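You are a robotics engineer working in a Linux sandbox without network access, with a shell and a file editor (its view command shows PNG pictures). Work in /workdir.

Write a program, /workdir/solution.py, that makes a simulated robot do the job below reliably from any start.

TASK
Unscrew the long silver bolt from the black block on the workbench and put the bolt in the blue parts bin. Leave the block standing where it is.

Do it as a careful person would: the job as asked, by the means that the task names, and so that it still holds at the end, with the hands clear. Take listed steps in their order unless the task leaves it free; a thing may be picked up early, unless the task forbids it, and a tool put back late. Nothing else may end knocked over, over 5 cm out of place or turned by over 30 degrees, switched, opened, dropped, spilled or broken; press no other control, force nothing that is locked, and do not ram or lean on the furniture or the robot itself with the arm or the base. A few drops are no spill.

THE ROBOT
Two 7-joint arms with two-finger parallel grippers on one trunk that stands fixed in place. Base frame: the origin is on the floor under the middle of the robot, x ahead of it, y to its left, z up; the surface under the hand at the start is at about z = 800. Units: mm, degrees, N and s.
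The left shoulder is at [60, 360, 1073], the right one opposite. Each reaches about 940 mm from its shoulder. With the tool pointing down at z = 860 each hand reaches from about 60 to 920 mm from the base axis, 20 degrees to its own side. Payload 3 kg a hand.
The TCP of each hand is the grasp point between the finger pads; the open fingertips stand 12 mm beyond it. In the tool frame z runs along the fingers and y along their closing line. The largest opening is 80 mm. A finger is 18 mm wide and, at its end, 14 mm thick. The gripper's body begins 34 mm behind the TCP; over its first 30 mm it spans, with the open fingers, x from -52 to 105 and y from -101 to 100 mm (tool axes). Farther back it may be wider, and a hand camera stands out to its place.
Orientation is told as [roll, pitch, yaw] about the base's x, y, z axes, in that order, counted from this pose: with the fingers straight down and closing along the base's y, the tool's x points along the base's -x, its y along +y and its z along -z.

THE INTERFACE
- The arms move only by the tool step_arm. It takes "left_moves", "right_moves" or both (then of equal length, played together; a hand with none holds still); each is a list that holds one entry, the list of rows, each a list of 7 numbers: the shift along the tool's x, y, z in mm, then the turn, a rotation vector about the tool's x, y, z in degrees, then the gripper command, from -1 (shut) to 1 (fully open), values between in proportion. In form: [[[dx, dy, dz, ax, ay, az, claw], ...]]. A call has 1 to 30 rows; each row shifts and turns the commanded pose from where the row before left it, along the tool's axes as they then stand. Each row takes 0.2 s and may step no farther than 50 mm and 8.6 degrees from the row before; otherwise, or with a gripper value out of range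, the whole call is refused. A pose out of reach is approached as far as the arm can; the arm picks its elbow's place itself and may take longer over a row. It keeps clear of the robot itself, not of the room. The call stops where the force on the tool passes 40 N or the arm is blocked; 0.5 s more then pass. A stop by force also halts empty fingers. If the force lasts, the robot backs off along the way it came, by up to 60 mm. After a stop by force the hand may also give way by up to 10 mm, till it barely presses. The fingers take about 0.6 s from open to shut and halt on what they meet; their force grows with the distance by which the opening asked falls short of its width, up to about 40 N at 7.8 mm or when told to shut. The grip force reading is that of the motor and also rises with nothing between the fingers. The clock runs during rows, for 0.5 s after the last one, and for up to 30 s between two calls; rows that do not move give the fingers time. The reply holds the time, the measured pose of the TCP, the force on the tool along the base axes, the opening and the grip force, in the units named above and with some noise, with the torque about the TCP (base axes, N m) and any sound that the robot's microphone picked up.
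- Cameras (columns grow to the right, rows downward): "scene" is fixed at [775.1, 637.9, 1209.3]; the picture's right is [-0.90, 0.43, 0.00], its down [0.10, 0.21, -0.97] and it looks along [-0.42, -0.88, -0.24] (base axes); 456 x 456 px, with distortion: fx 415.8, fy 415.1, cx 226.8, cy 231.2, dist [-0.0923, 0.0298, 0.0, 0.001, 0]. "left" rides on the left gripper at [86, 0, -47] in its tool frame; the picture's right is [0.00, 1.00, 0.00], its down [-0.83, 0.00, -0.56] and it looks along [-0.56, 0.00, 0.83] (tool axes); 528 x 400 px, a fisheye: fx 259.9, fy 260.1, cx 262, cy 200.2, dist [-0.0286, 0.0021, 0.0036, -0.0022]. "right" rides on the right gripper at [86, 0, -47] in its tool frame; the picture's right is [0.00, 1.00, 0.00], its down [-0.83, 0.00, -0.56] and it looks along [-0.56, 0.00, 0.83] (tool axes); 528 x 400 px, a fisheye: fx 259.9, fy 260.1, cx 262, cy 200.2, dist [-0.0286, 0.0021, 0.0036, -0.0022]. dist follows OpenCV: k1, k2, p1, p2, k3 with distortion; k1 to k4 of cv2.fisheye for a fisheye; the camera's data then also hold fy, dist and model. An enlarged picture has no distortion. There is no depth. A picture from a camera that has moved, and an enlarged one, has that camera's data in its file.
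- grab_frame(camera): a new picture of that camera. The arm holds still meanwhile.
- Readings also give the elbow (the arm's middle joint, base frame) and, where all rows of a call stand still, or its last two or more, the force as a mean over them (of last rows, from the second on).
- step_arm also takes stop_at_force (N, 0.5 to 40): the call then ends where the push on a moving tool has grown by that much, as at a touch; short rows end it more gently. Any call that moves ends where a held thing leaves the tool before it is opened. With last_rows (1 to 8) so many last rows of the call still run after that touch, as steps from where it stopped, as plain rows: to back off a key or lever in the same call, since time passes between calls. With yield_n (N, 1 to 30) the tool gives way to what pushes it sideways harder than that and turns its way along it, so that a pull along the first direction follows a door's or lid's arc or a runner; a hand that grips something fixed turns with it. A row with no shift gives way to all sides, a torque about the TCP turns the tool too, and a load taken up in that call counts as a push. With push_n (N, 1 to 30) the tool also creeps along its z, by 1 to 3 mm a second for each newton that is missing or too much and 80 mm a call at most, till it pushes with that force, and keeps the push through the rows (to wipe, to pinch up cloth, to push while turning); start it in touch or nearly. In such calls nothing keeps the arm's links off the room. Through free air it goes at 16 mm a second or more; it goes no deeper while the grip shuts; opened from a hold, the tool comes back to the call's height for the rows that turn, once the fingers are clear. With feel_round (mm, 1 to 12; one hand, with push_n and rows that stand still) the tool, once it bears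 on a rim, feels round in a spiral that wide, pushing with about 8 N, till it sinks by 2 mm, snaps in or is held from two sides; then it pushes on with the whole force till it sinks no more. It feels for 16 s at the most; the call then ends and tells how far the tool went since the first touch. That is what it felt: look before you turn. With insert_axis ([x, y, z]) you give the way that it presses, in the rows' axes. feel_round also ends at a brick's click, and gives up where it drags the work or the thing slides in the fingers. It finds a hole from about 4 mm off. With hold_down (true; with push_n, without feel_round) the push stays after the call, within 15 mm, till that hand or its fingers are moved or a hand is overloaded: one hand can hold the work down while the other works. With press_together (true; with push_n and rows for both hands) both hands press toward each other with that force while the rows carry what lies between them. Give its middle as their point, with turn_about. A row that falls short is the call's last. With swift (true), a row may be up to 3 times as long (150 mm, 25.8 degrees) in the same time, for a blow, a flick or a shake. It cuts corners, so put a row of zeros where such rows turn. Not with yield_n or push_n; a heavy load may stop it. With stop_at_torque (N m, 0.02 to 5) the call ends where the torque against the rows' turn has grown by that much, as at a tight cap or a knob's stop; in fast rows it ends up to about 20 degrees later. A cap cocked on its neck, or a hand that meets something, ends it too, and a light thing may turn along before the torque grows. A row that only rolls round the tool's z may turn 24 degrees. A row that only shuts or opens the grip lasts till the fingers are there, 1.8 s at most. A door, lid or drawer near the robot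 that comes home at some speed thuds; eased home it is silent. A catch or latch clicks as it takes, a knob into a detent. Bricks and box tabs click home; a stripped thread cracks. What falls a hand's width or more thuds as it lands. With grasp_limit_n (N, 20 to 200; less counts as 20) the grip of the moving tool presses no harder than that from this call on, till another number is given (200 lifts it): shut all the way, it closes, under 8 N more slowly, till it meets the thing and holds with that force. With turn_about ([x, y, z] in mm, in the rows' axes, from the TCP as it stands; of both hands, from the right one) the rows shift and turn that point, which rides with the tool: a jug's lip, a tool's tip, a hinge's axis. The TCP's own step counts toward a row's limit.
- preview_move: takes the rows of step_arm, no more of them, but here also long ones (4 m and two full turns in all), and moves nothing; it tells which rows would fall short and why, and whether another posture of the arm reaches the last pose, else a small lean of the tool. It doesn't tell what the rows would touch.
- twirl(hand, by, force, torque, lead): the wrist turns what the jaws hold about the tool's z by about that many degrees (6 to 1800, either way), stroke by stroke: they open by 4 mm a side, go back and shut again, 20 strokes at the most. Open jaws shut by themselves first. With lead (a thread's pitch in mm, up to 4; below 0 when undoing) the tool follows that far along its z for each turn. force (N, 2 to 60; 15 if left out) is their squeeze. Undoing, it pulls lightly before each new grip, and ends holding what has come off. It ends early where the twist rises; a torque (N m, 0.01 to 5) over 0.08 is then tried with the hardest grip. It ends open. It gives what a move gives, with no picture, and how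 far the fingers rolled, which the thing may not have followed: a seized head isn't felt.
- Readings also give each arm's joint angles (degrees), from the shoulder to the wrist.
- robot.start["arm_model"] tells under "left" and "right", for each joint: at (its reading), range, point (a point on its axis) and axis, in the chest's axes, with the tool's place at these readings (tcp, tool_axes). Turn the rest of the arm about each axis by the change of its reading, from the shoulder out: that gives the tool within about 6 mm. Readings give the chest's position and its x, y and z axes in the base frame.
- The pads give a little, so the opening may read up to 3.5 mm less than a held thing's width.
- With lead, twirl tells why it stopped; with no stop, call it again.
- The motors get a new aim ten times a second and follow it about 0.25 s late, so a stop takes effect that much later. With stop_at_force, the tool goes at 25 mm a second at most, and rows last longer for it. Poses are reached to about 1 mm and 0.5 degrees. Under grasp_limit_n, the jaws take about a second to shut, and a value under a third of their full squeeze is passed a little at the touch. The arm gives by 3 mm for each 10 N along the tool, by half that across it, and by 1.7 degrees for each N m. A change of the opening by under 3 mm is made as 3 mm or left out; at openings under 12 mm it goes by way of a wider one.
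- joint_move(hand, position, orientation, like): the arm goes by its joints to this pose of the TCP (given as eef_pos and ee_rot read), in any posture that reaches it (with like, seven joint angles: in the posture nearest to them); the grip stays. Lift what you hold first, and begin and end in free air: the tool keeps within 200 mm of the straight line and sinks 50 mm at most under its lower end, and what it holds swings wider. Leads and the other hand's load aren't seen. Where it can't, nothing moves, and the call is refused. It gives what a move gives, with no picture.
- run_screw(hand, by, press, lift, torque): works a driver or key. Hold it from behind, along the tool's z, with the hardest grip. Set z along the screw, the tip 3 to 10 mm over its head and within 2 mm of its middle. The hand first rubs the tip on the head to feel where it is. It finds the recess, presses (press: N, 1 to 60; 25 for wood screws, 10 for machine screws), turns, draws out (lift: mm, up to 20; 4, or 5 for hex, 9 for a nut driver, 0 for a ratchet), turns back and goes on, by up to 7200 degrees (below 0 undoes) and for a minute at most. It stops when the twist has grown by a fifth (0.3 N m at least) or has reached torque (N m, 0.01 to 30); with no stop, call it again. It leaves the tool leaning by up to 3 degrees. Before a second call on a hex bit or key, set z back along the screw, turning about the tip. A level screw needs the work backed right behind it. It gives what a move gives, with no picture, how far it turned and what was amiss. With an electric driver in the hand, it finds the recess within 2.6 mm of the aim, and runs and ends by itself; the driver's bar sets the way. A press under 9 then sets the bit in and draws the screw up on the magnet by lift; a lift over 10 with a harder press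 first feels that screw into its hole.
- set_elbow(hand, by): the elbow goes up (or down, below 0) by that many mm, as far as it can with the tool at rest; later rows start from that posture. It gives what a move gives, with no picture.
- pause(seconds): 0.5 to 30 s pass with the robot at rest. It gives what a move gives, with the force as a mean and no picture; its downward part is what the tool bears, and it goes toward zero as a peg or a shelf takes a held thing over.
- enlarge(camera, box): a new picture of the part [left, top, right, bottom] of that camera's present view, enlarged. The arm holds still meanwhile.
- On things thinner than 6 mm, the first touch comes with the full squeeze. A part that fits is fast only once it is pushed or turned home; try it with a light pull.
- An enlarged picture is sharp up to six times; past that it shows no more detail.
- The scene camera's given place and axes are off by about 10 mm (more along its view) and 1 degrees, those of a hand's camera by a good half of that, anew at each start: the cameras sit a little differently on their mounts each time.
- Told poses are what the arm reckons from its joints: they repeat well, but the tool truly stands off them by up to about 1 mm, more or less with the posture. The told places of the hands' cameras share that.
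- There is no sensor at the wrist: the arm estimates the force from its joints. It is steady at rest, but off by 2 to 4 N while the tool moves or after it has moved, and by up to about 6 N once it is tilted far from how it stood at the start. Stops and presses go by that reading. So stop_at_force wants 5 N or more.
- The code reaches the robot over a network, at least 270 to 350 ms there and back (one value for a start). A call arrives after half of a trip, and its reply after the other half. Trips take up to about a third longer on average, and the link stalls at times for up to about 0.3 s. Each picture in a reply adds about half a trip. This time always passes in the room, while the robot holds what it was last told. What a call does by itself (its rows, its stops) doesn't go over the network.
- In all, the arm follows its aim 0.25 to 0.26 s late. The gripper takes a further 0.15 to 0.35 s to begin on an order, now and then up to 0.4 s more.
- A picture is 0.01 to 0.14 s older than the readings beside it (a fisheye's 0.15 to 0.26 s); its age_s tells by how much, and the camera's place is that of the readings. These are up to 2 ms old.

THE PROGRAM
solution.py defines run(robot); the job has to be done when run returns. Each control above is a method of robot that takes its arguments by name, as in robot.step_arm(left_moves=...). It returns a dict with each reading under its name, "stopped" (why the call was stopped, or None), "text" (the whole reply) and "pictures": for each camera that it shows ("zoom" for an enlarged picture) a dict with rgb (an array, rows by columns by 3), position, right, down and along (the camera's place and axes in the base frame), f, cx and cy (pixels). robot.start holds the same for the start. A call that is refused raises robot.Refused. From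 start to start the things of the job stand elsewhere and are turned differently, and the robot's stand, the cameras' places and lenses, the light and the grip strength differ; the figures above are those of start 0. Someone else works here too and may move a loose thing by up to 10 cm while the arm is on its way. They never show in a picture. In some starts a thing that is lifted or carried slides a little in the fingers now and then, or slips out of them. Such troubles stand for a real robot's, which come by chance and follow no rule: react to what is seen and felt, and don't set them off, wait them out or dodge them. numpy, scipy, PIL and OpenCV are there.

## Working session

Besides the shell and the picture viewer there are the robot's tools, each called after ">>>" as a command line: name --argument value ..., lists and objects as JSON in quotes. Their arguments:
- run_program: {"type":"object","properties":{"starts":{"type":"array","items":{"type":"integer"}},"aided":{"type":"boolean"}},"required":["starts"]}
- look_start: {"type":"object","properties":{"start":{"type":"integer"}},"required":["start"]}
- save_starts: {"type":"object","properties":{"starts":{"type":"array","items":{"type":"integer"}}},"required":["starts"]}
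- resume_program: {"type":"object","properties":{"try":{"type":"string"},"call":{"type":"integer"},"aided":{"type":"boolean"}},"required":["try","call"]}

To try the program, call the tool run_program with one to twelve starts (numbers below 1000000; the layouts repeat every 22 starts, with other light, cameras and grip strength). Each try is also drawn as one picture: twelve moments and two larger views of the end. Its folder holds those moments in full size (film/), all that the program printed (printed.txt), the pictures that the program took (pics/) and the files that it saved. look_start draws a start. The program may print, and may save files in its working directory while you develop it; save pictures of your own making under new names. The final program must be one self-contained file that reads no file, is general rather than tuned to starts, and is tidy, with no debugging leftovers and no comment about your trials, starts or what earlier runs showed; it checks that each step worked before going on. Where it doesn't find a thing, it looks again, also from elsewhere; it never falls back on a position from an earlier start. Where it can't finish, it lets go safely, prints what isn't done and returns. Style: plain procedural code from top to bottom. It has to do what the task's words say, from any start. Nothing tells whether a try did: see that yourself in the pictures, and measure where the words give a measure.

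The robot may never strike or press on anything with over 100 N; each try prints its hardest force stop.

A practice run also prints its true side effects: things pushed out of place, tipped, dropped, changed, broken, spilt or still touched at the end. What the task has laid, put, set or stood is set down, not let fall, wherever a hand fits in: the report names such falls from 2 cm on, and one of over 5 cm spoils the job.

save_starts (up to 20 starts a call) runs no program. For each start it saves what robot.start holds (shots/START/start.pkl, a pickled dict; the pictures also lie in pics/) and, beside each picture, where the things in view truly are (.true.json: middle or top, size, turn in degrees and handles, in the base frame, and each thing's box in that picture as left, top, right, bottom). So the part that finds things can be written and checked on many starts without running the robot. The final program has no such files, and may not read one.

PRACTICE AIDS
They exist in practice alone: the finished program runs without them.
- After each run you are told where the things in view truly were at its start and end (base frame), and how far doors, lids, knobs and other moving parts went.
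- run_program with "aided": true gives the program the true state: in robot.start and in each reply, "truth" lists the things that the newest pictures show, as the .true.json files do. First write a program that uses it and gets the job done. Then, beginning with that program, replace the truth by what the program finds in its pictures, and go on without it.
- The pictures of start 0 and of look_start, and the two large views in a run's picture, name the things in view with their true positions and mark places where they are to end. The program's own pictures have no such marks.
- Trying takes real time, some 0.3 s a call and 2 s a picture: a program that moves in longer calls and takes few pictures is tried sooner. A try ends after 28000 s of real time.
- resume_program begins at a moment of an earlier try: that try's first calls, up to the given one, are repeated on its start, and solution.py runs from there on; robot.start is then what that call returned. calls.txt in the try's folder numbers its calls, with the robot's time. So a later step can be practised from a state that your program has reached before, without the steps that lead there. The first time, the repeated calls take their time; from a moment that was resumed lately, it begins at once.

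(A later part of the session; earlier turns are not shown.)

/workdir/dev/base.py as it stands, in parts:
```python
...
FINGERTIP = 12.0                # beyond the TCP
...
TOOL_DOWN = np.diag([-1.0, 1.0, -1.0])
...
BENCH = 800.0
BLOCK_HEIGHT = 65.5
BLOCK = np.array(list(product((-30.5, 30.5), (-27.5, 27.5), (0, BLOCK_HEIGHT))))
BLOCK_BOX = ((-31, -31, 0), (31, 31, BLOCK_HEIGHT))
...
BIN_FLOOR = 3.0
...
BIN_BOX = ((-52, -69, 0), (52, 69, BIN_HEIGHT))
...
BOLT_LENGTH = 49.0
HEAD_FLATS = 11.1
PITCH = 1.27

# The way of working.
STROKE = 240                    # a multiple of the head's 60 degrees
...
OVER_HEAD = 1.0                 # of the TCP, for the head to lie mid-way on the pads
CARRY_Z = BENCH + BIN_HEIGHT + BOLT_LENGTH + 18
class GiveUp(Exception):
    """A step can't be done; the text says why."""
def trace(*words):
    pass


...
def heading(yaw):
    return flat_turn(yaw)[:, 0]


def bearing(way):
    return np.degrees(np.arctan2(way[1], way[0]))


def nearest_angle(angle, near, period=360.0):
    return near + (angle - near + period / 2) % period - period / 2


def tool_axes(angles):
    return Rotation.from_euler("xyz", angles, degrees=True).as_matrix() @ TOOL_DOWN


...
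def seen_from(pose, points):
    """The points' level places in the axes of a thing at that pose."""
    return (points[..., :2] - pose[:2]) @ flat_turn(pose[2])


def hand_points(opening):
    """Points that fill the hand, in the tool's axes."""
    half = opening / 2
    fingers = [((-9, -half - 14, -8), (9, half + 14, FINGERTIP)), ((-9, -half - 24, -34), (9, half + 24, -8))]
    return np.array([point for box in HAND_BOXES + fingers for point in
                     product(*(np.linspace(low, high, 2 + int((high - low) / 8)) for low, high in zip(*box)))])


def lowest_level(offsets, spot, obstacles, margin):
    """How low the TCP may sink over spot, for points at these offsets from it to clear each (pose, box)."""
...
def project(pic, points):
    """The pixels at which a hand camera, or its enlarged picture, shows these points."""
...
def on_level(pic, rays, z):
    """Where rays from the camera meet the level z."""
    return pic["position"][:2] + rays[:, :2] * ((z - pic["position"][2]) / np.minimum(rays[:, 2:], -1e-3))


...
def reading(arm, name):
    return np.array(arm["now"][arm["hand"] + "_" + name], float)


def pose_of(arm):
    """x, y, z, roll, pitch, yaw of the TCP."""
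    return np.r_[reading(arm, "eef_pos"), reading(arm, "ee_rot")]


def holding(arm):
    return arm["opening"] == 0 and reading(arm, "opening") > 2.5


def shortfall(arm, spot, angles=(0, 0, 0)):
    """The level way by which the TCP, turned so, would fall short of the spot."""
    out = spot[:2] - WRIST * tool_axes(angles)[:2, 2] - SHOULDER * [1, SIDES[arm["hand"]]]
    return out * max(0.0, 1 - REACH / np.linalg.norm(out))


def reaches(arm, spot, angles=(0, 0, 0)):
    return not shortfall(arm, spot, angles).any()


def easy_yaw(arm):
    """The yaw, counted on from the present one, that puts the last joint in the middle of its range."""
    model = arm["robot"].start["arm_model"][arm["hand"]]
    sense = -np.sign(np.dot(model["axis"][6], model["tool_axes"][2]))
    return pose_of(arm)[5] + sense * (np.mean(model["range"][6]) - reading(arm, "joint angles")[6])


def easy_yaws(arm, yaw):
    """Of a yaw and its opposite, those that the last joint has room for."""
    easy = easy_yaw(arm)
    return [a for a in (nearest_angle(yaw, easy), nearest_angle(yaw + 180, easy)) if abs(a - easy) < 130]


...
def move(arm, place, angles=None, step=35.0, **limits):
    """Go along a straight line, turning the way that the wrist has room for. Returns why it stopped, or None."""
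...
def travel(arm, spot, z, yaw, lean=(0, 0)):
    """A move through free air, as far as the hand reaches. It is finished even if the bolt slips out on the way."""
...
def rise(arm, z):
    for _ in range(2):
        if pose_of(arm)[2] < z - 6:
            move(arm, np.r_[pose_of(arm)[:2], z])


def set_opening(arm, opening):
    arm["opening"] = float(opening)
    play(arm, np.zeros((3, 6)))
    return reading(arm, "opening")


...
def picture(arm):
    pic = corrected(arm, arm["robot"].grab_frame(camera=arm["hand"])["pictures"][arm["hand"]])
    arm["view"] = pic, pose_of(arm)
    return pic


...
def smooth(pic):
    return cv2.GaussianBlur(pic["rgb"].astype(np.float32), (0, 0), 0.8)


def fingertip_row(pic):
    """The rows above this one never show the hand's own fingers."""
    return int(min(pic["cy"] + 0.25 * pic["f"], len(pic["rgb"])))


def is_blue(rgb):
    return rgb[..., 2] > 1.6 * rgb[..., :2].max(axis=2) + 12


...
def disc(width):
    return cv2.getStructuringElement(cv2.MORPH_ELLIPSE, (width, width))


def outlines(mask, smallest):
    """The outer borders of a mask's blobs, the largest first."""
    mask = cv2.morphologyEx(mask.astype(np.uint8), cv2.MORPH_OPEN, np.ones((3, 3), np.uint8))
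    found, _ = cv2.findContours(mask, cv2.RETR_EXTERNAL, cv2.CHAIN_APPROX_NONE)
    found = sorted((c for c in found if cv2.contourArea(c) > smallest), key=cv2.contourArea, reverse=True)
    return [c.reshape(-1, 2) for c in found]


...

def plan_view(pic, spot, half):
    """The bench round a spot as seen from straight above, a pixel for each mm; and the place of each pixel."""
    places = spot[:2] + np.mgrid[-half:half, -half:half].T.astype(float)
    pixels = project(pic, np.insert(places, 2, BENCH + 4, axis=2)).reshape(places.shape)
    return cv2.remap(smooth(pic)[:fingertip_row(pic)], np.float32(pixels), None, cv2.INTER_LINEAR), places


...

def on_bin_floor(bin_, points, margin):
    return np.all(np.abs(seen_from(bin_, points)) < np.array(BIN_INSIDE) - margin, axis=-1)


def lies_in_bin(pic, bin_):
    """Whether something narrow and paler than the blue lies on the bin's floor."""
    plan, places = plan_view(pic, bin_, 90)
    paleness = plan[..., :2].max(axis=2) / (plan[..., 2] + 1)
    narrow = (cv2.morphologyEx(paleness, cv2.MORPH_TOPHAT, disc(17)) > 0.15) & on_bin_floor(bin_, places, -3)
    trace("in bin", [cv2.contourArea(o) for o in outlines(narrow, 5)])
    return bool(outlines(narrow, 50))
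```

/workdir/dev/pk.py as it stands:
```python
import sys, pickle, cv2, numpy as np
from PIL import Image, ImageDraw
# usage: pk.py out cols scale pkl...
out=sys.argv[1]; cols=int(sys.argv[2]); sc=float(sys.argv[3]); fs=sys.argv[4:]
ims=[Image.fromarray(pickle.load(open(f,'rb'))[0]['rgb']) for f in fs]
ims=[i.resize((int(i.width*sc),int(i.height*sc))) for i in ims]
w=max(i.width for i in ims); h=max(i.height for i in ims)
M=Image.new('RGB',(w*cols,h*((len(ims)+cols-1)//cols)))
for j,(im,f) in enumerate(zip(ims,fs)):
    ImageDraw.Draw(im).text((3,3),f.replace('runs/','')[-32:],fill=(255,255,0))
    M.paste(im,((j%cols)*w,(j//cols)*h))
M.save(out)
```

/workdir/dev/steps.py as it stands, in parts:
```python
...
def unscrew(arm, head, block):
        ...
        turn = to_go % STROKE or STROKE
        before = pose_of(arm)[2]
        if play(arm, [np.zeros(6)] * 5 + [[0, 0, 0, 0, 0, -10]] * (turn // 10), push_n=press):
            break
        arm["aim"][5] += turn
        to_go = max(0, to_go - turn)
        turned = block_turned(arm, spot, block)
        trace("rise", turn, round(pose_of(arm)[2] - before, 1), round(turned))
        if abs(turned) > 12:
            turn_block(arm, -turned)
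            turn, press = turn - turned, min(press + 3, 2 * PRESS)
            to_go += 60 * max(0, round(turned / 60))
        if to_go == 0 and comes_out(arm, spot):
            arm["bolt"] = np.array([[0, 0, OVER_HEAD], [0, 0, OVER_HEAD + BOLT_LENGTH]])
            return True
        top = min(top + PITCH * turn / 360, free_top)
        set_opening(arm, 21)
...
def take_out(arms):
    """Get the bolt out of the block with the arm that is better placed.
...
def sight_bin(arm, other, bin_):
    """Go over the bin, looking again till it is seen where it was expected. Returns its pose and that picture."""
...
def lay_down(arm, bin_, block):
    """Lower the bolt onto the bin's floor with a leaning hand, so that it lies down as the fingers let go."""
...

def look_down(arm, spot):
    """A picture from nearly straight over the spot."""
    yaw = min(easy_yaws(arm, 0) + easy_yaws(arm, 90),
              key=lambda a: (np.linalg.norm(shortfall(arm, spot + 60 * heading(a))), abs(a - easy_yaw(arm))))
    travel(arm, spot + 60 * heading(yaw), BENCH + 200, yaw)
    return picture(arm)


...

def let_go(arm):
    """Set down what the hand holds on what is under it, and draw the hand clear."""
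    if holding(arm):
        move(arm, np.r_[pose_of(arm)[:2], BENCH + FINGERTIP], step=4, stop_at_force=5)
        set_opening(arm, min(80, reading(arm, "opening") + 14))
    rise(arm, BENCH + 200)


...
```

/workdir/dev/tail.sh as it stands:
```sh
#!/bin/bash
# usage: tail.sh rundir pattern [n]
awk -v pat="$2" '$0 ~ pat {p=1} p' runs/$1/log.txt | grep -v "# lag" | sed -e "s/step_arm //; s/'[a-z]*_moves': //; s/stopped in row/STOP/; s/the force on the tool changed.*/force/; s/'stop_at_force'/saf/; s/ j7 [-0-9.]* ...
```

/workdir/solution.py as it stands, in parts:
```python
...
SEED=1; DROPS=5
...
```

```bash
cd /workdir; for s in 14 20 21; do echo == $s; dev/tail.sh 014_start$s "# DROP" 26 | grep -v "^[0-9]* [0-9.]* [lr] " ; done; dev/tail.sh 014_start15 "# FOUND" 16
```

```text
== 14
   # DROP [500.0,80.0] [-14.0,-254.0]
124 grab_frame r {}
   T bolt [610,60,804] y73 t87; bin [618,-145,838] y-150 t0; block [470,99,834] y-90 t0
   # fit 16 [616.3,-146.1,210.4] 0.3
   # in bin []
126 grab_frame r {}
   T bolt [610,60,804] y73 t87; bin [618,-145,838] y-150 t0; block [470,99,834] y-90 t0
   # in bin []
128 grab_frame r {}
   T bolt [610,60,804] y73 t87; bin [618,-145,838] y-150 t0; block [470,99,834] y-90 t0
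   # rod [443.0,79.0] 43.0 23.0
130 grab_frame r {}
   T bolt [610,60,804] y73 t87; bin [618,-145,838] y-150 t0; block [470,99,834] y-90 t0
   # rod [420.0,113.0] 33.0 20.0
132 grab_frame r {}
   T bolt [610,60,804] y73 t87; bin [618,-145,838] y-150 t0; block [470,99,834] y-90 t0
   # rod [453.0,73.0] 35.0 21.0
134 grab_frame r {}
   T bolt [610,60,804] y73 t87; bin [618,-145,838] y-150 t0; block [470,99,834] y-90 t0
== 20
   # DROP [502.0,88.0] [160.0,-133.0]
128 grab_frame r {}
   T bolt [485,80,804] y-58 t87; bin [602,-94,838] y159 t0; block [470,151,834] y-91 t0
   # fit 16 [603.1,-92.8,159.1] 0.5
   # in bin []
130 grab_frame r {}
   T bolt [485,80,804] y-58 t87; bin [602,-94,838] y159 t0; block [470,151,834] y-91 t0
   # in bin []
132 grab_frame r {}
   T bolt [485,80,804] y-58 t87; bin [602,-94,838] y159 t0; block [470,151,834] y-91 t0
   # rod [441.0,147.0] 37.0 24.0
134 grab_frame r {}
   T bolt [485,80,804] y-58 t87; bin [602,-94,838] y159 t0; block [470,151,834] y-91 t0
   # rod [424.0,167.0] 29.0 20.0
136 grab_frame r {}
   T bolt [485,80,804] y-58 t87; bin [602,-94,838] y159 t0; block [470,151,834] y-91 t0
   # rod [461.0,127.0] 22.0 23.0
   # rod [493.0,85.0] 31.0 8.0
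138 grab_frame r {}
   T bolt [485,80,804] y-58 t87; bin [602,-94,838] y159 t0; block [470,151,834] y-91 t0
== 21
   # DROP [481.0,18.0] [78.0,-219.0]
134 grab_frame r {}
   T bolt [446,-4,804] y97 t87; bin [501,-205,838] y179 t0; block [469,50,834] y-90 t0
   # fit 16 [505.3,-203.0,178.1] 3.4
136 grab_frame r {}
   T bolt [446,-4,804] y97 t87; bin [501,-205,838] y179 t0; block [469,50,834] y-90 t0
   # fit 16 [498.2,-205.0,179.2] 0.4
   # in bin []
138 grab_frame r {}
   T bolt [446,-4,804] y97 t87; bin [501,-205,838] y179 t0; block [469,50,834] y-90 t0
   # in bin []
140 grab_frame r {}
   T bolt [446,-4,804] y97 t87; bin [501,-205,838] y179 t0; block [469,50,834] y-90 t0
   # rod [437.0,-7.0] 29.0 9.0
   # rod [455.0,33.0] 17.0 10.0
142 grab_frame r {}
   T bolt [446,-4,804] y97 t87; bin [501,-205,838] y179 t0; block [469,50,834] y-90 t0
   # rod [436.0,79.0] 22.0 10.0
144 grab_frame r {}
   T bolt [446,-4,804] y97 t87; bin [501,-205,838] y179 t0; block [469,50,834] y-90 t0
   # FOUND [[524.0,-31.0],5,[[32.0,-116.0],[-15.0,-114.0]]]
   # grip [41.0,[403.2,-12.6,831.5],[0.0,-40.0,169.9],30,[-15,-12,9]]
133 317.5 r {3} [523.9,29.7,999.4] [0.1,0.1,89.8] F [-0.7,-0.9,0.2] o 29.9 0.0    
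134 320.7 r {12} [419.3,-15.4,943.7] [0.1,-40.0,170.0] F [0.0,-1.0,-0.9] o 29.9 0.2    
135 325.2 r {3,saf: 8} [419.1,-14.4,850.0] [0.2,-40.0,169.7] F [-1.4,-1.3,-0.7] o 29.9 0.1    
136 327.6 r {8,saf: 6} [403.5,-12.6,835.6] [0.2,-40.0,169.7] F [0.9,-2.1,-1.2] o 29.9 0.1    
137 330.4 r {13,saf: 5} [403.3,-12.3,831.5] [0.0,-39.6,169.8] F [0.4,-1.8,-1.3] o 29.9 0.0   STOP 10 (right hand): force
138 331.4 r {1} [403.5,-12.2,832.4] [-0.3,-40.1,170.0] F [1.0,-2.6,-1.0] o 29.9 0.1    
139 333.4 r {3} [403.5,-12.2,832.4] [-0.3,-40.1,170.0] F [1.0,-2.5,-1.0] o 0.0 25.5    
140 335.2 r {5} [419.4,-14.4,850.8] [-0.3,-40.1,170.0] F [0.6,-0.1,-2.2] o 0.0 24.8    
   # PICKED False 0.0
141 336.6 r {3} [419.8,-14.8,942.8] [-0.3,-40.0,169.9] F [-0.3,-1.5,-1.1] o 0.0 24.9    
142 342.0 r {23} [590.4,-138.1,943.0] [0.0,0.1,6.8] F [-0.5,-0.6,-0.7] o 0.0 25.5    
143 grab_frame r {}
   T bolt [522,-30,804] y-87 t87; bin [547,-145,838] y-173 t0; block [522,150,834] y-91 t0
   # fit 16 [545.8,-144.8,186.7] 0.7
```

```bash
cd /workdir; python3 dev/pk.py /tmp/a.png 3 1 runs/014_start14/p128_right.pkl runs/014_start14/p130_right.pkl runs/014_start20/p132_right.pkl runs/014_start20/p136_right.pkl runs/014_start21/p140_right.pkl $(ls runs/014_start18/p12[46]*.pkl | head -1); ls runs/014_start18/*.pkl | tail -15
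```

```text
runs/014_start18/p109_right.pkl
runs/014_start18/p110_right.pkl
runs/014_start18/p112_right.pkl
runs/014_start18/p115_right.pkl
runs/014_start18/p120_right.pkl
runs/014_start18/p122_right.pkl
runs/014_start18/p124_right.pkl
runs/014_start18/p126_right.pkl
runs/014_start18/p128_right.pkl
runs/014_start18/p130_right.pkl
runs/014_start18/p132_right.pkl
runs/014_start18/p134_right.pkl
runs/014_start18/p136_right.pkl
runs/014_start18/p138_right.pkl
runs/014_start18/p140_right.pkl
```

View /tmp/a.png

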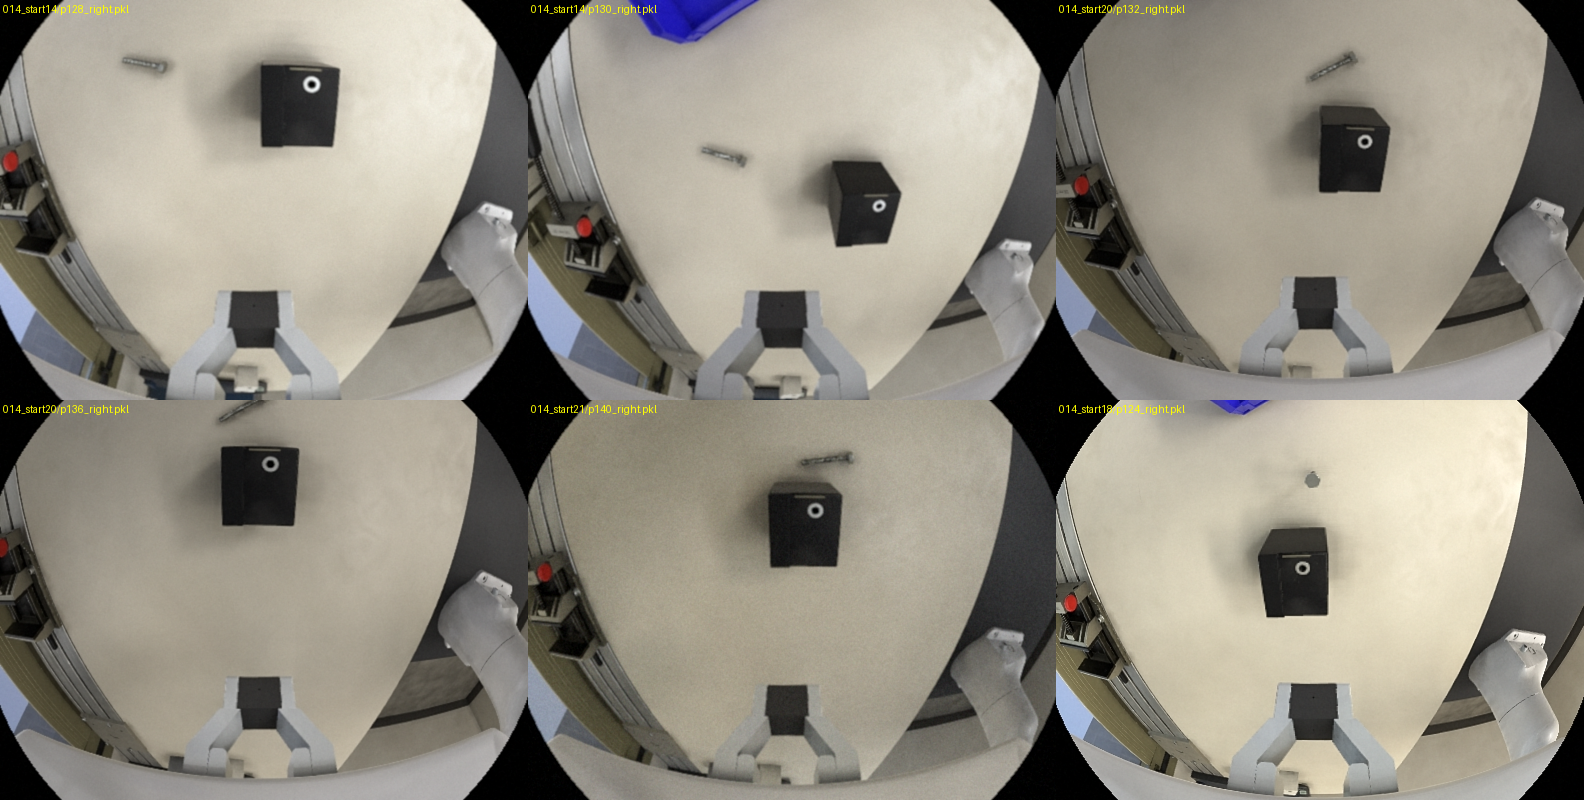

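```bash
cd /workdir; cat > dev/rods.py <<'EOF'
import sys, glob, pickle, re, numpy as np, cv2
sys.path.insert(0,'dev')
from base import *
def cam_err(d):
    L=open(d+'/log.txt').read()
    m=re.search(r'# located (\[.*?\]) \S+ (\[.*?\])',L); t=re.search(r'# top (\S+)',L)
    if not m: return np.zeros(3)
    sol=eval(m.group(1)); tops=eval(m.group(2))
    return TOOL_DOWN@np.r_[sol[2:], float(t.group(1))-np.mean(tops)]
def load(f,err):
    p,T=pickle.load(open(f,'rb'))
    for k in ('position','right','down','along'): p[k]=np.array(p[k],float)
    y=p['right']; z=-0.56*p['down']+0.83*p['along']; z/=np.linalg.norm(z); x=np.cross(y,z)
    p['position']=p['position']+np.c_[x,y,z]@err
    return p,T
def dataset(pat):
    for d in sorted(glob.glob(pat)):
        err=cam_err(d)
        for f in sorted(glob.glob(d+'/p*_[lr]*.pkl')):
            p,T=load(f,err)
            if not T: continue
            b=[t for t in T if t['name']=='long bolt']
            if b and b[0]['centre'][2]<830: yield f,p,T,b[0]
if __name__=='__main__':
    import collections
    c=collections.Counter(f.split('/')[1] for f,p,T,b in dataset('runs/01[1-4]_*'))
    print(c)
EOF
python3 dev/rods.py; grep -n -B3 -A3 "left the tool\|held thing" runs/011_start4/log.txt runs/011_start7/log.txt | cut -c1-230 | head -30
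```

```text
Counter({'014_start15': 213, '014_start20': 12, '014_start21': 12, '014_start14': 11, '014_start18': 11, '011_start0': 2, '011_start1': 2, '011_start10': 2, '011_start2': 2, '011_start3': 2, '011_start6': 2, '011_start9': 2, '011_start4': 1, '011_start7': 1, '013_start11': 1, '013_start12': 1, '013_start13': 1, '013_start16': 1, '013_start17': 1, '013_start4': 1, '013_start7': 1, '013_start8': 1})
runs/011_start4/log.txt-223-   # change 0.09824561403508772
runs/011_start4/log.txt-224-118 292.5 step_arm l {'left_moves': 1} [462.5, 133.3, 939.4] [-0.1, -0.1, 60.1] F [0.0, -0.1, -2.5] o 10.1 39.7 j7 89.0    
runs/011_start4/log.txt-225-   # lag [-0.2  0.4 -0.6] [-0.1  0.1  0.1]
runs/011_start4/log.txt:226:119 294.8 step_arm l {'left_moves': 9} [622.7, 60.4, 938.4] [0.2, 0.4, 11.9] F [-0.4, 0.9, -1.3] o 0.0 29.8 j7 45.0   stopped in row 7 (left hand): the held thing left the tool; the commanded pose is no
runs/011_start4/log.txt-227-   # lag [-67.1  30.8  -1.6] [ 0.2  0.4 19.9]
runs/011_start4/log.txt-228-120 296.3 step_arm l {'left_moves': 3} [622.9, 60.5, 1019.4] [0.2, 0.7, 12.0] F [-0.1, -0.5, -1.8] o 0.0 30.0 j7 43.6    
runs/011_start4/log.txt-229-   # lag [ 0.2  0.1 -0.6] [0.2 0.3 0.1]
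--
runs/011_start7/log.txt-224-   # change 0.13945011455946676
runs/011_start7/log.txt-225-116 293.9 step_arm r {'right_moves': 1} [463.0, 133.5, 940.0] [-0.3, 0.4, -118.8] F [1.1, 0.1, -0.6] o 10.1 34.1 j7 -169.6    
runs/011_start7/log.txt-226-   # lag [-0.3  0.1  0. ] [-0.3  0.   0.5]
runs/011_start7/log.txt:227:117 296.4 step_arm r {'right_moves': 16} [500.9, 10.9, 940.9] [0.0, 0.2, -176.6] F [1.5, 0.7, -0.7] o 0.0 24.9 j7 -129.6   stopped in row 8 (right hand): the held thing left the tool; the commanded pose
runs/011_start7/log.txt-228-   # lag [-41.7 136.2   0.9] [ 0.   0.2 63.4]
runs/011_start7/log.txt-229-118 297.9 step_arm r {'right_moves': 3} [500.8, 10.1, 1020.5] [0.0, 0.1, -176.4] F [0.3, 1.2, -0.9] o 0.0 25.2 j7 -135.7    
runs/011_start7/log.txt-230-   # lag [-0.1 -0.8  0.5] [ 0.  -0.1  0.2]
```

```bash
cd /workdir; cat > dev/rod2.py <<'EOF'
import sys
sys.path.insert(0,'dev')
from rods import *
fs=['014_start14/p128','014_start14/p130','014_start20/p132','014_start20/p136','014_start21/p140','014_start21/p142','014_start18/p124','014_start18/p126','014_start15/p130','014_start15/p132','011_start4','011_start7']
rows=[]
for s in fs:
    d='runs/'+s.split('/')[0]
    if '/' in s: f=glob.glob('runs/'+s+'*')[0]; p,T=load(f,cam_err(d)); b=[t for t in T if t['name']=='long bolt'][0]
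    else: f,p,T,b=next(dataset(d))
    plan,places=plan_view(p,np.array(b['centre'][:2]),60)
    shade=plan[...,2]
    ground=cv2.morphologyEx(shade,cv2.MORPH_CLOSE,disc(21))
    r=1-shade/np.maximum(ground,1)
    g=np.log(shade+5); 
    tex=np.sqrt(cv2.GaussianBlur((g-cv2.GaussianBlur(g,(0,0),2))**2,(0,0),1.5))
    chroma=plan[...,2]/(plan[...,0]+1)
    vis=lambda a,lo,hi: cv2.applyColorMap(np.uint8(np.clip((a-lo)/(hi-lo),0,1)*255),cv2.COLORMAP_TURBO)
    rows.append(np.vstack([np.uint8(plan[...,::-1]),vis(r,0,0.5),vis(tex,0,0.1),vis(chroma,0.7,1.1)]))
    print(s,b['centre'],b['yaw'],b['tilt'],b.get('size'))
cv2.imwrite('/tmp/a.png',cv2.resize(np.hstack(rows),None,fx=1.3,fy=1.3))
EOF
python3 dev/rod2.py
```

```text
014_start14/p128 [610.0, 60.0, 804.0] 73.0 87 [11.0, 13.0, 49.0]
014_start14/p130 [610.0, 60.0, 804.0] 73.0 87 [11.0, 13.0, 49.0]
014_start20/p132 [485.0, 80.0, 804.0] -58.0 87 [11.0, 13.0, 49.0]
014_start20/p136 [485.0, 80.0, 804.0] -58.0 87 [11.0, 13.0, 49.0]
014_start21/p140 [446.0, -4.0, 804.0] 97.0 87 [11.0, 13.0, 49.0]
014_start21/p142 [446.0, -4.0, 804.0] 97.0 87 [11.0, 13.0, 49.0]
014_start18/p124 [454.0, 14.0, 824.0] 158.0 0 [11.0, 13.0, 49.0]
014_start18/p126 [454.0, 14.0, 824.0] 158.0 0 [11.0, 13.0, 49.0]
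014_start15/p130 [522.0, -30.0, 804.0] -87.0 87 [11.0, 13.0, 49.0]
014_start15/p132 [522.0, -30.0, 804.0] -87.0 87 [11.0, 13.0, 49.0]
011_start4 [591.0, 64.0, 804.0] 57.0 87 [11.0, 13.0, 49.0]
011_start7 [465.0, 28.0, 804.0] 132.0 87 [11.0, 13.0, 49.0]
```

View /tmp/a.png

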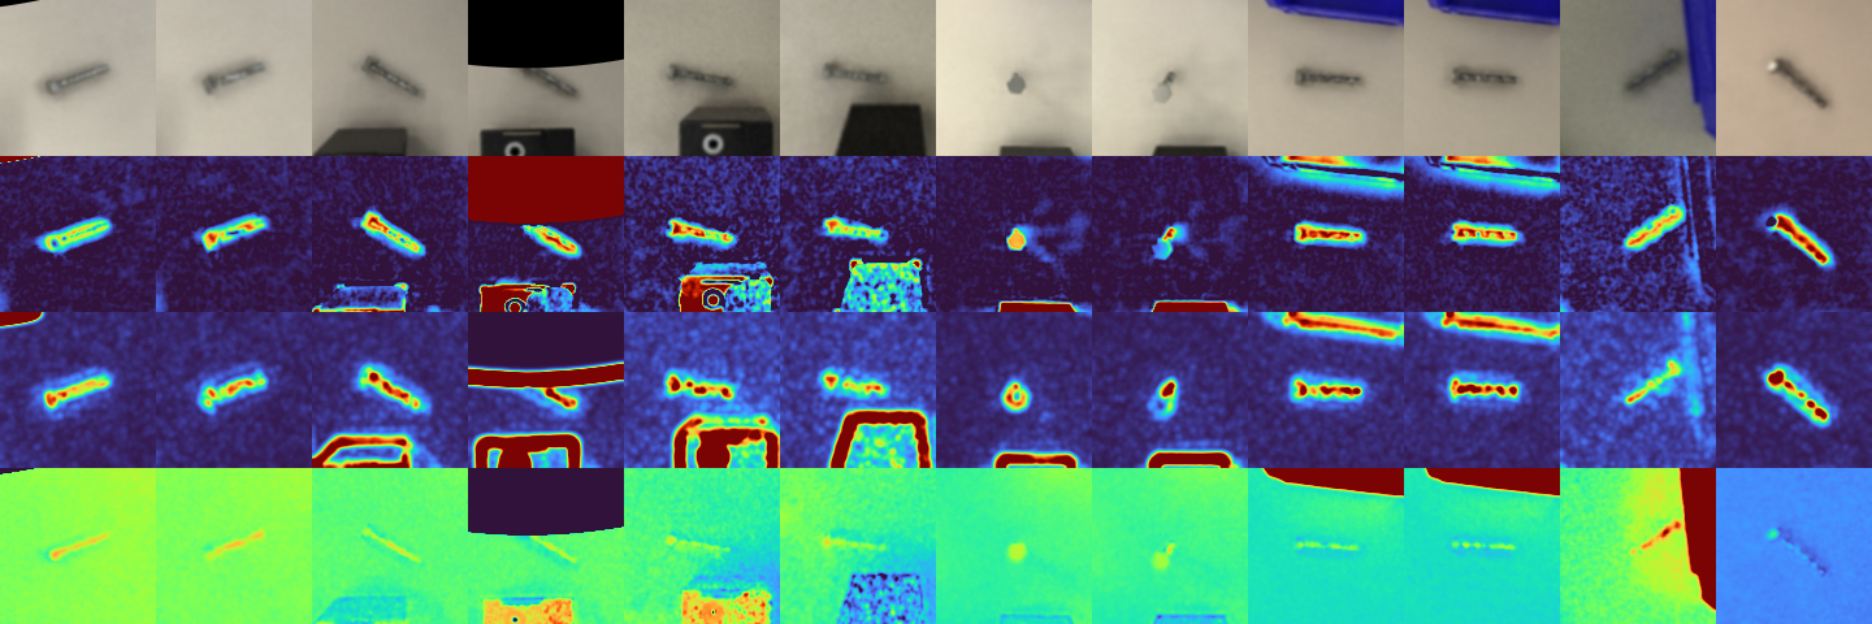

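```bash
cd /workdir; cp dev/base.py dev/base_v2.py; cp dev/steps.py dev/steps_v2.py
python3 - <<'EOF'
s=open('dev/base.py').read()
a=s.index('def plan_view'); b=s.index('def on_bin_floor')
s=s[:a]+'''def plan_view(pic, spot, half, level):
    """What lies round a spot at that level as seen from straight above, a pixel for each mm; and each pixel's place."""
    places = np.insert(spot[:2] + np.mgrid[-half:half, -half:half].T.astype(float), 2, level, axis=2)
    pixels = project(pic, places).reshape(2 * half, 2 * half, 2)
    return cv2.remap(smooth(pic)[:fingertip_row(pic)], np.float32(pixels), None, cv2.INTER_LINEAR), places


def blobs_in_plan(mask, places):
    """The two ends, the length and the width of each blob in a plan view, the nearest to its middle first."""
    blobs = []
    for outline in outlines(cv2.morphologyEx(mask.astype(np.uint8), cv2.MORPH_CLOSE, disc(5)), 70):
        points = places[outline[:, 1], outline[:, 0]]
        middle = points.mean(axis=0)
        axes = np.linalg.svd(points - middle, full_matrices=False)[2]
        along, across, _ = axes @ (points - middle).T
        blobs.append((middle + np.outer([along.min(), along.max()], axes[0]), np.ptp(along), np.ptp(across)))
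    return sorted(blobs, key=lambda blob: np.linalg.norm(blob[0].mean(axis=0) - places.mean(axis=(0, 1))))


def dark_on_bench(pic, spot):
    """The narrow things round that spot that are darker than the bare bench beside them."""
    plan, places = plan_view(pic, spot, 150, BENCH + LYING)
    shade = plan[..., 2]
    ground = cv2.morphologyEx(shade, cv2.MORPH_CLOSE, disc(21))
    solid = is_blue(plan) | (ground < 0.45 * np.median(shade[shade > 0]))
    return blobs_in_plan((shade < 0.84 * ground) & (cv2.dilate(solid.astype(np.uint8), disc(5)) == 0), places)


def find_lying_bolt(pic, spot):
    """The ends of a bolt that lies on the bench near that spot, or None."""
    return next((ends for ends, length, width in dark_on_bench(pic, spot)
                 if abs(length - BOLT_LENGTH) < 11 and abs(width - HEAD_FLATS) < 7), None)


def find_standing_bolt(pic, spot):
    """The ends of a bolt that stands on the bench near that spot, or None."""
    for ends, length, width in dark_on_bench(pic, spot):
        ray = ends.mean(axis=0) - pic["position"]
        slant = BOLT_LENGTH * np.linalg.norm(ray[:2]) / (-ray[2] - BOLT_LENGTH)
        if abs(length - slant - HEAD_FLATS) < 8 and abs(width - HEAD_FLATS - 2) < 5:
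            place = on_level(pic, ray[None], BENCH + 0.75 * BOLT_LENGTH)[0]
            return np.array([[*place, BENCH + BOLT_LENGTH], [*place, BENCH]])
    return None


def find_bolt_on_block(pic, block):
    """The ends of as much of a bolt as lies on the block's top, or None."""
    plan, places = plan_view(pic, block, 60, BENCH + BLOCK_HEIGHT + LYING)
    grey = plan.mean(axis=2)
    on_top = np.all(np.abs(seen_from(block, places)) < BLOCK[-1, :2] - 3, axis=2)
    bright = grey > np.percentile(grey[on_top], 30) + 0.15 * np.percentile(grey, 75)
    return next((ends for ends, length, width in blobs_in_plan(bright & on_top, places)
                 if length > BOLT_LENGTH / 2 and width < length / 2), None)


'''+s[b:]
s=s.replace("plan, places = plan_view(pic, bin_, 90)","plan, places = plan_view(pic, bin_, 90, BENCH + BIN_FLOOR + LYING)")
s=s.replace("PITCH = 1.27\n","PITCH = 1.27\nLYING = 4.0                     # height of a lying bolt's axis\n")
open('dev/base.py','w').write(s)
EOF
cat > dev/rod3.py <<'EOF'
import sys
sys.path.insert(0,'dev')
from rods import *
import collections
res=collections.defaultdict(list)
seen=collections.Counter()
for f,p,T,b in dataset(sys.argv[1]):
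    run=f.split('/')[1]
    key=(run,tuple(np.round(np.array(b['centre'])/8)))
    seen[key]+=1
    if seen[key]>12: continue
    c=np.array(b['centre'])
    if c[2]>805.5 and b['tilt']>45: continue
    spot=c[:2]+np.random.default_rng(1).normal(0,25,2)
    u,v=project(p,c)[0]
    vis= 10<v<fingertip_row(p)-10
    l=find_lying_bolt(p,spot); s=find_standing_bolt(p,spot)
    bl=[(e.mean(0)[:2].round().tolist(),round(L),round(W)) for e,L,W in dark_on_bench(p,spot)]
    print(f[5:-4],'vis' if vis else '---',int(np.linalg.norm(c[:2]-p['position'][:2])),b['tilt'],'L',None if l is None else [(l.mean(0)-c)[:2].round().tolist(),round(nearest_angle(bearing(l[1]-l[0])-b['yaw']-90,0,180))],'S',None if s is None else (s[0]-c)[:2].round().tolist(),str(bl[:3]).replace('.0','').replace(' ',''))
EOF
python3 dev/rod3.py 'runs/014_*'
```

```text
014_start14/p124_right vis 226 87 L None S None [([607,55],53,21)]
014_start14/p126_right vis 232 87 L [[-2.0, -3.0], -6] S None [([608,57],52,18)]
014_start14/p128_right vis 113 87 L [[-2.0, -0.0], -2] S None [([608,60],51,13)]
014_start14/p130_right vis 129 87 L [[-1.0, -3.0], -2] S [-10.0, -17.0] [([609,57],49,14),([580,226],222,10)]
014_start14/p132_right vis 143 87 L [[-5.0, 1.0], -2] S None [([605,61],56,18)]
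014_start14/p134_right vis 8 87 L [[2.0, -0.0], -2] S None [([612,60],51,14)]
014_start14/p136_right --- 111 87 L None S None []
014_start14/p138_right --- 199 87 L None S None []
014_start14/p140_right vis 234 87 L None S None [([604,60],53,18),([491,80],24,19)]
014_start14/p142_right vis 206 87 L [[-2.0, -2.0], -1] S None [([608,58],52,14),([535,227],132,10)]
014_start14/p144_right vis 122 87 L [[-1.0, -2.0], -4] S [-8.0, -17.0] [([609,58],48,13),([597,226],256,11)]
014_start15/p126_right vis 118 87 L [[2.0, -2.0], -1] S [-2.0, -22.0] [([524,-32],50,16)]
014_start15/p128_right vis 148 87 L [[3.0, -4.0], -1] S [6.0, -23.0] [([525,-34],48,16)]
014_start15/p130_right vis 34 87 L [[2.0, -0.0], 1] S None [([524,-30],52,14)]
014_start15/p132_right vis 32 87 L [[2.0, -1.0], 2] S None [([524,-31],50,15),([562,-69],27,4)]
014_start15/p143_right vis 120 87 L [[2.0, -3.0], 0] S [-3.0, -23.0] [([524,-33],50,16)]
014_start15/p145_right vis 148 87 L [[3.0, -3.0], -1] S [6.0, -23.0] [([525,-33],49,16)]
014_start15/p147_right vis 118 87 L [[-3.0, -1.0], 0] S None [([519,-31],51,15),([521,-75],36,4)]
014_start15/p149_right vis 11 87 L [[2.0, -0.0], 1] S None [([524,-30],50,14)]
014_start15/p151_right vis 32 87 L [[1.0, -1.0], 1] S None [([523,-31],49,14),([561,-69],27,4)]
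014_start15/p162_right vis 122 87 L [[1.0, -2.0], 0] S [-3.0, -23.0] [([524,-32],49,16)]
014_start15/p164_right vis 147 87 L [[2.0, -3.0], 0] S [5.0, -22.0] [([525,-33],49,15)]
014_start15/p166_right vis 121 87 L [[-4.0, -1.0], 1] S None [([519,-31],56,16),([525,-75],47,5)]
014_start15/p599_right vis 129 87 L [[4.0, -0.0], 0] S [16.0, -19.0] [([528,-30],54,15)]
014_start15/p601_right vis 145 87 L [[2.0, -3.0], 0] S [5.0, -22.0] [([526,-33],50,14)]
014_start15/p603_right vis 126 87 L [[-2.0, -2.0], 2] S None [([522,-32],53,14),([539,-73],86,6)]
014_start15/p605_right --- 116 87 L None S None []
014_start15/p607_right vis 12 87 L [[2.0, 1.0], 2] S None [([526,-29],52,13)]
014_start15/p609_right vis 31 87 L [[2.0, -0.0], 2] S None [([526,-30],51,13),([549,-71],93,7)]
014_start15/p620_right vis 127 87 L [[5.0, -1.0], 1] S [17.0, -19.0] [([529,-31],54,15),([384,-144],32,5)]
014_start15/p622_right vis 145 87 L [[3.0, -3.0], 0] S [6.0, -22.0] [([527,-33],49,14)]
014_start15/p624_right vis 116 87 L [[-0.0, -1.0], 3] S None [([524,-31],50,13),([537,-73],82,6)]
014_start15/p626_right vis 10 87 L [[3.0, 1.0], 3] S None [([527,-29],52,14)]
014_start15/p628_right vis 31 87 L [[3.0, -0.0], 2] S None [([527,-30],50,14),([548,-71],92,8)]
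014_start15/p639_right vis 127 87 L [[4.0, -1.0], 1] S [16.0, -19.0] [([529,-31],54,15)]
014_start18/p120_right vis 167 0 L [[-2.0, 25.0], 25] S None [([452,39],40,5),([317,19],51,9)]
014_start18/p122_right vis 182 0 L [[-5.0, 18.0], 40] S None [([449,32],49,13)]
014_start18/p124_right vis 27 0 L None S [1.0, -1.0] [([456,18],16,14)]
014_start18/p126_right vis 67 0 L None S None [([454,14],15,8),([355,-114],22,6)]
014_start18/p128_right --- 59 0 L None S None [([451,74],35,23)]
014_start18/p130_right vis 119 0 L None S None [([448,14],27,8),([416,103],37,33)]
014_start18/p132_right --- 94 0 L [[47.0, 86.0], 23] S None [([441,67],45,26),([501,100],46,7)]
014_start18/p134_right --- 97 0 L None S None [([487,71],23,17)]
014_start18/p136_right vis 126 0 L None S None [([463,15],26,10),([485,-64],35,4)]
014_start18/p138_right vis 146 0 L [[8.0, 14.0], -1] S None [([462,28],43,14)]
014_start18/p140_right vis 144 0 L None S None [([450,22],32,11)]
014_start20/p128_right --- 249 87 L None S None [([494,81],36,15)]
014_start20/p130_right vis 233 87 L [[3.0, -4.0], -2] S None [([488,76],48,17)]
014_start20/p132_right vis 25 87 L [[2.0, 0.0], -2] S None [([487,80],51,14),([440,150],33,28)]
014_start20/p134_right vis 95 87 L [[2.0, -2.0], 0] S None [([487,78],49,13),([429,174],29,11),([625,-23],39,5)]
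014_start20/p136_right --- 43 87 L [[6.0, 4.0], -4] S None [([491,84],42,12),([451,128],34,24)]
014_start20/p138_right vis 135 87 L [[4.0, -0.0], -1] S None [([489,80],55,15),([408,146],50,32)]
014_start20/p140_right vis 30 87 L [[0.0, -1.0], -3] S None [([485,79],48,15),([443,154],33,25)]
014_start20/p142_right --- 111 87 L None S None [([425,116],43,27)]
014_start20/p144_right --- 94 87 L None S None []
014_start20/p146_right vis 107 87 L [[-2.0, -1.0], -2] S None [([483,79],51,15)]
014_start20/p148_right vis 133 87 L [[1.0, -2.0], -3] S [-5.0, -18.0] [([486,78],51,15),([578,247],101,10),([350,245],15,11)]
014_start20/p150_right vis 145 87 L [[2.0, -3.0], 0] S [12.0, -19.0] [([487,77],49,14),([386,248],39,5)]
014_start21/p134_right vis 254 87 L None S None [([444,-10],53,20),([378,132],16,14)]
014_start21/p136_right vis 195 87 L None S None [([443,-8],50,20)]
014_start21/p138_right vis 241 87 L [[-4.0, -2.0], 7] S None [([442,-6],46,15)]
014_start21/p140_right vis 35 87 L [[-1.0, -1.0], 4] S None [([445,-5],49,13)]
014_start21/p142_right vis 114 87 L [[-5.0, -4.0], 3] S [0.0, -17.0] [([441,-8],43,12)]
014_start21/p144_right vis 28 87 L [[-2.0, 0.0], 5] S None [([449,28],35,23),([444,-4],49,14)]
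014_start21/p146_right vis 153 87 L [[-1.0, -2.0], 3] S [19.0, -3.0] [([445,-6],54,13),([410,35],49,25)]
014_start21/p148_right --- 129 87 L None S None []
014_start21/p150_right --- 94 87 L None S None []
014_start21/p152_right vis 87 87 L [[-5.0, 1.0], 6] S None [([441,-3],48,13)]
014_start21/p154_right vis 119 87 L None S [-10.0, -18.0] [([438,-7],37,13),([420,164],205,4)]
014_start21/p156_right vis 149 87 L [[-4.0, -3.0], 5] S [8.0, -18.0] [([442,-7],48,13),([418,80],19,13),([513,164],182,6)]
```

```bash
cd /workdir; python3 - <<'EOF'
s=open('dev/base.py').read()
a=s.index('def dark_on_bench'); b=s.index('def find_bolt_on_block')
s=s[:a]+'''def dark_on_bench(pic, spot, half):
    """The blobs round that spot that are darker than the bare bench beside them, and no larger than the bolt."""
    plan, places = plan_view(pic, spot, half, BENCH + LYING)
    shade = plan[..., 2] / np.percentile(plan[..., 2], 75).clip(1)
    ground = cv2.morphologyEx(shade, cv2.MORPH_CLOSE, disc(21))
    solid = cv2.dilate(np.uint8(is_blue(plan) | (ground < 0.4) | (shade < 0.24)), disc(5))
    return [(ends, length, width) for ends, length, width in blobs_in_plan((shade < 0.84 * ground) > solid, places)
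            if length < BOLT_LENGTH + 13 and 7 < width < 2 * HEAD_FLATS]


def find_bolt_on_bench(pic, spot):
    """The ends of a bolt that lies or stands on the bench near that spot, seen from above; or None."""
    for ends, length, width in dark_on_bench(pic, spot, 70):
        trace("blob", ends.mean(axis=0).round().tolist(), round(length), round(width))
        if width > HEAD_FLATS - 2 and length > BOLT_LENGTH - 10:
            return ends
        if width > HEAD_FLATS and length < 2 * HEAD_FLATS:
            place = on_level(pic, ends.mean(axis=0, keepdims=True) - pic["position"], BENCH + BOLT_LENGTH)[0]
            return np.array([[*place, BENCH + BOLT_LENGTH], [*place, BENCH]])
    return None


'''+s[b:]
open('dev/base.py','w').write(s)

s=open('dev/steps.py').read()
a=s.index('def look_down'); b=s.index('def let_go')
s=s[:a]+'''def look_down(arm, spot, toward=None):
    """A picture from nearly straight over the spot; if asked, from its side that is away from another place."""
    easy = easy_yaw(arm)
    best = easy if toward is None else bearing(toward[:2] - spot)
    yaw = min(easy + np.arange(-135, 136, 15), key=lambda a: (np.linalg.norm(shortfall(arm, spot + 60 * heading(a))),
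                                                              abs(nearest_angle(a - best, 0))))
    travel(arm, spot + 60 * heading(yaw), BENCH + 200, yaw)
    return picture(arm)


def search_bench(arm, block, bin_):
    """Search where the bolt was last held, along the way it was carried, and all round. Returns its ends, or None."""
    near = arm["last_held"]
    for view in [near, (block[:2] + bin_[:2]) / 2] + [near + 130 * heading(a) for a in range(0, 360, 60)]:
        for ends, _, _ in sorted(dark_on_bench(look_down(arm, view), view, 170), key=lambda blob: -blob[1])[:3]:
            spot = ends.mean(axis=0)[:2]
            neighbour = min(block, bin_, key=lambda thing: np.linalg.norm(thing[:2] - spot))
            ends = find_bolt_on_bench(look_down(arm, spot, neighbour), spot)
            if ends is not None:
                return ends
    return find_bolt_on_block(look_down(arm, block[:2]), block)


def plan_grip(arm, ends, obstacles):
    """The place, angles and opening for taking the loose bolt, clear of the obstacles; or None.

    A standing bolt is taken by its top, a lying one across or end to end.
    """
    middle, along = ends.mean(axis=0), bearing(ends[1] - ends[0])
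    if ends[0, 2] > ends[1, 2] + LYING:
        floor, leans, grips = ends[0, 2] + OVER_HEAD - FINGERTIP, (0,), [(skew, 0, 30) for skew in range(0, 180, 30)]
    else:
        floor, leans = middle[2] - LYING, (0, -20, 20, 40)
        grips = [(skew, shift, 30) for skew in (0, -15, 15, -30, 30) for shift in (0, -12, 12)] + [(90, 0, 66)]
    obstacles = [(pose, box) for pose, box in obstacles if BENCH + box[1][2] > floor + 1]
    plans = []
    for skew, shift, opening in grips:
        hand = hand_points(opening)
        for angles in product((0,), leans, easy_yaws(arm, along + skew)):
            offsets = hand @ tool_axes(angles).T
            level = floor - offsets[:, 2].min()
            tips = offsets[offsets[:, 2] + level < floor + 6].mean(axis=0)
            spot = middle[:2] + shift * heading(along) - tips[:2]
            margins = [m for m in (9, 6, 3, 0, -4, -8, -12) if lowest_level(offsets, spot, obstacles, m) < level]
            if margins and reaches(arm, spot, angles):
                cost = min(abs(skew), 45) + abs(angles[1]) / 2 + abs(shift) / 2 + 0.8 * (9 - margins[0]) ** 2
                plans.append((cost, np.r_[spot, level], angles, opening, (skew, shift, margins[0])))
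    trace("grip", plans and [np.round(p, 1).tolist() for p in min(plans, key=lambda plan: plan[0])])
    return min(plans, key=lambda plan: plan[0])[1:4] if plans else None


def pick_up(arm, ends, block, bin_):
    """Feel with the fingertips for what the bolt lies on, and shut them just above it."""
    plan = plan_grip(arm, ends, [(bin_, BIN_BOX), (block, BLOCK_BOX)])
    if plan is None:
        raise GiveUp("the bolt slipped out and lies where the hand doesn't fit")
    place, angles, opening = plan
    set_opening(arm, opening)
    travel(arm, place, CARRY_Z, angles[2], angles[:2])
    if not (move(arm, place + [0, 0, 25], stop_at_force=8) or move(arm, place + [0, 0, 4], step=3, stop_at_force=6)):
        move(arm, place - [0, 0, 4], step=0.7, stop_at_force=5)
    if pose_of(arm)[2] < place[2] + 3:
        move(arm, np.r_[place[:2], pose_of(arm)[2] + 1])
        set_opening(arm, 0)
        arm["bolt"] = (ends - pose_of(arm)[:3]) @ tool_axes(angles)
        move(arm, place + [0, 0, 25], step=5)


'''+s[b:]
s=s.replace("if abs(turned) > 12:","if abs(turned) > 18:")
open('dev/steps.py','w').write(s)
EOF
cat > dev/t_drop.py <<'EOF'


def do_job(arms):
    arm, other, block, bin_ = take_out(arms)
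    rng = np.random.default_rng(int(abs(bin_[0] * 1000)) + SEED)
    drops = DROPS
    fails = 0
    for _ in range(40):
        bin_, pic = sight_bin(arm, other, bin_)
        if holding(arm) and drops:
            drops -= 1
            for _ in range(1000):
                spot = block[:2] + rng.uniform(0, 1) * (bin_[:2] - block[:2]) + rng.normal(0, 20, 2)
                d = np.max(np.abs(seen_from(bin_, spot)) - [52, 69])
                if d > 12 and (d < 50 or np.linalg.norm(spot - block[:2]) < 70 or rng.random() < 0.2): break
            travel(arm, spot, CARRY_Z - 25 * (np.linalg.norm(spot - block[:2]) > 60 and abs(arm["bolt"][0, 2] - arm["bolt"][1, 2]) < 30), pose_of(arm)[5] + rng.uniform(-40, 40))
            set_opening(arm, min(80, reading(arm, "opening") + 14)); set_opening(arm, 0)
            trace("DROP", spot.round().tolist(), seen_from(bin_, spot).round().tolist())
            fails = 0
        elif holding(arm):
            lay_down(arm, bin_, block)
        elif lies_in_bin(pic, bin_) or lies_in_bin(look_down(arm, bin_[:2]), bin_):
            rise(arm, BENCH + 250)
            return
        else:
            ends = search_bench(arm, block, bin_)
            trace("FOUND", None if ends is None else [ends.mean(axis=0).round().tolist(), round(bearing(ends[1] - ends[0])), seen_from(bin_, ends).round().tolist()])
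            if ends is None:
                raise GiveUp("lost")
            pick_up(arm, ends, block, bin_)
            trace("PICKED", holding(arm), reading(arm, "opening"))
            fails += 1
            if fails > 3:
                raise GiveUp("4 failed picks")
EOF
(cat dev/base.py dev/steps.py; echo "SEED=1; DROPS=4"; cat dev/t_drop.py dev/log.py) > solution.py; python3 -c "import ast;ast.parse(open('solution.py').read())"
cat > dev/rod3.py <<'EOF'
import sys
sys.path.insert(0,'dev')
from rods import *
import collections
seen=collections.Counter()
for f,p,T,b in dataset(sys.argv[1]):
    run=f.split('/')[1]
    key=(run,tuple(np.round(np.array(b['centre'])/8)))
    seen[key]+=1
    if seen[key]>12: continue
    c=np.array(b['centre'])
    if c[2]>805.5 and b['tilt']>45: continue
    spot=c[:2]+np.random.default_rng(1).normal(0,25,2)
    u,v=project(p,c)[0]
    vis= 10<v<fingertip_row(p)-10
    bl=[((e.mean(0)-c)[:2].round().tolist(),round(L),round(W)) for e,L,W in dark_on_bench(p,spot,170)]
    if len(bl)!=vis or (bl and np.hypot(*bl[0][0])>8): print(f[5:-4],'vis' if vis else '---',int(np.linalg.norm(c[:2]-p['position'][:2])),b['tilt'],str(bl[:4]).replace('.0','').replace(' ',''))
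EOF
python3 dev/rod3.py 'runs/014_*'
```

```text
014_start14/p128_right vis 113 87 [([-2,-0],51,13),([-151,13],22,15)]
014_start18/p120_right vis 167 0 []
014_start18/p122_right vis 182 0 [([-5,18],49,13)]
014_start18/p132_right --- 94 0 [([-14,52],45,22)]
014_start18/p136_right vis 126 0 [([9,1],26,10)]
014_start18/p138_right vis 146 0 [([8,14],43,14)]
014_start18/p140_right vis 144 0 [([-4,8],32,11)]
014_start20/p128_right --- 249 87 [([9,0],38,15)]
014_start20/p136_right --- 43 87 [([6,4],42,12)]
014_start21/p134_right vis 254 87 [([-2,-6],53,20),([109,-145],17,10)]
014_start21/p154_right vis 119 87 [([-8,-3],37,13)]
```

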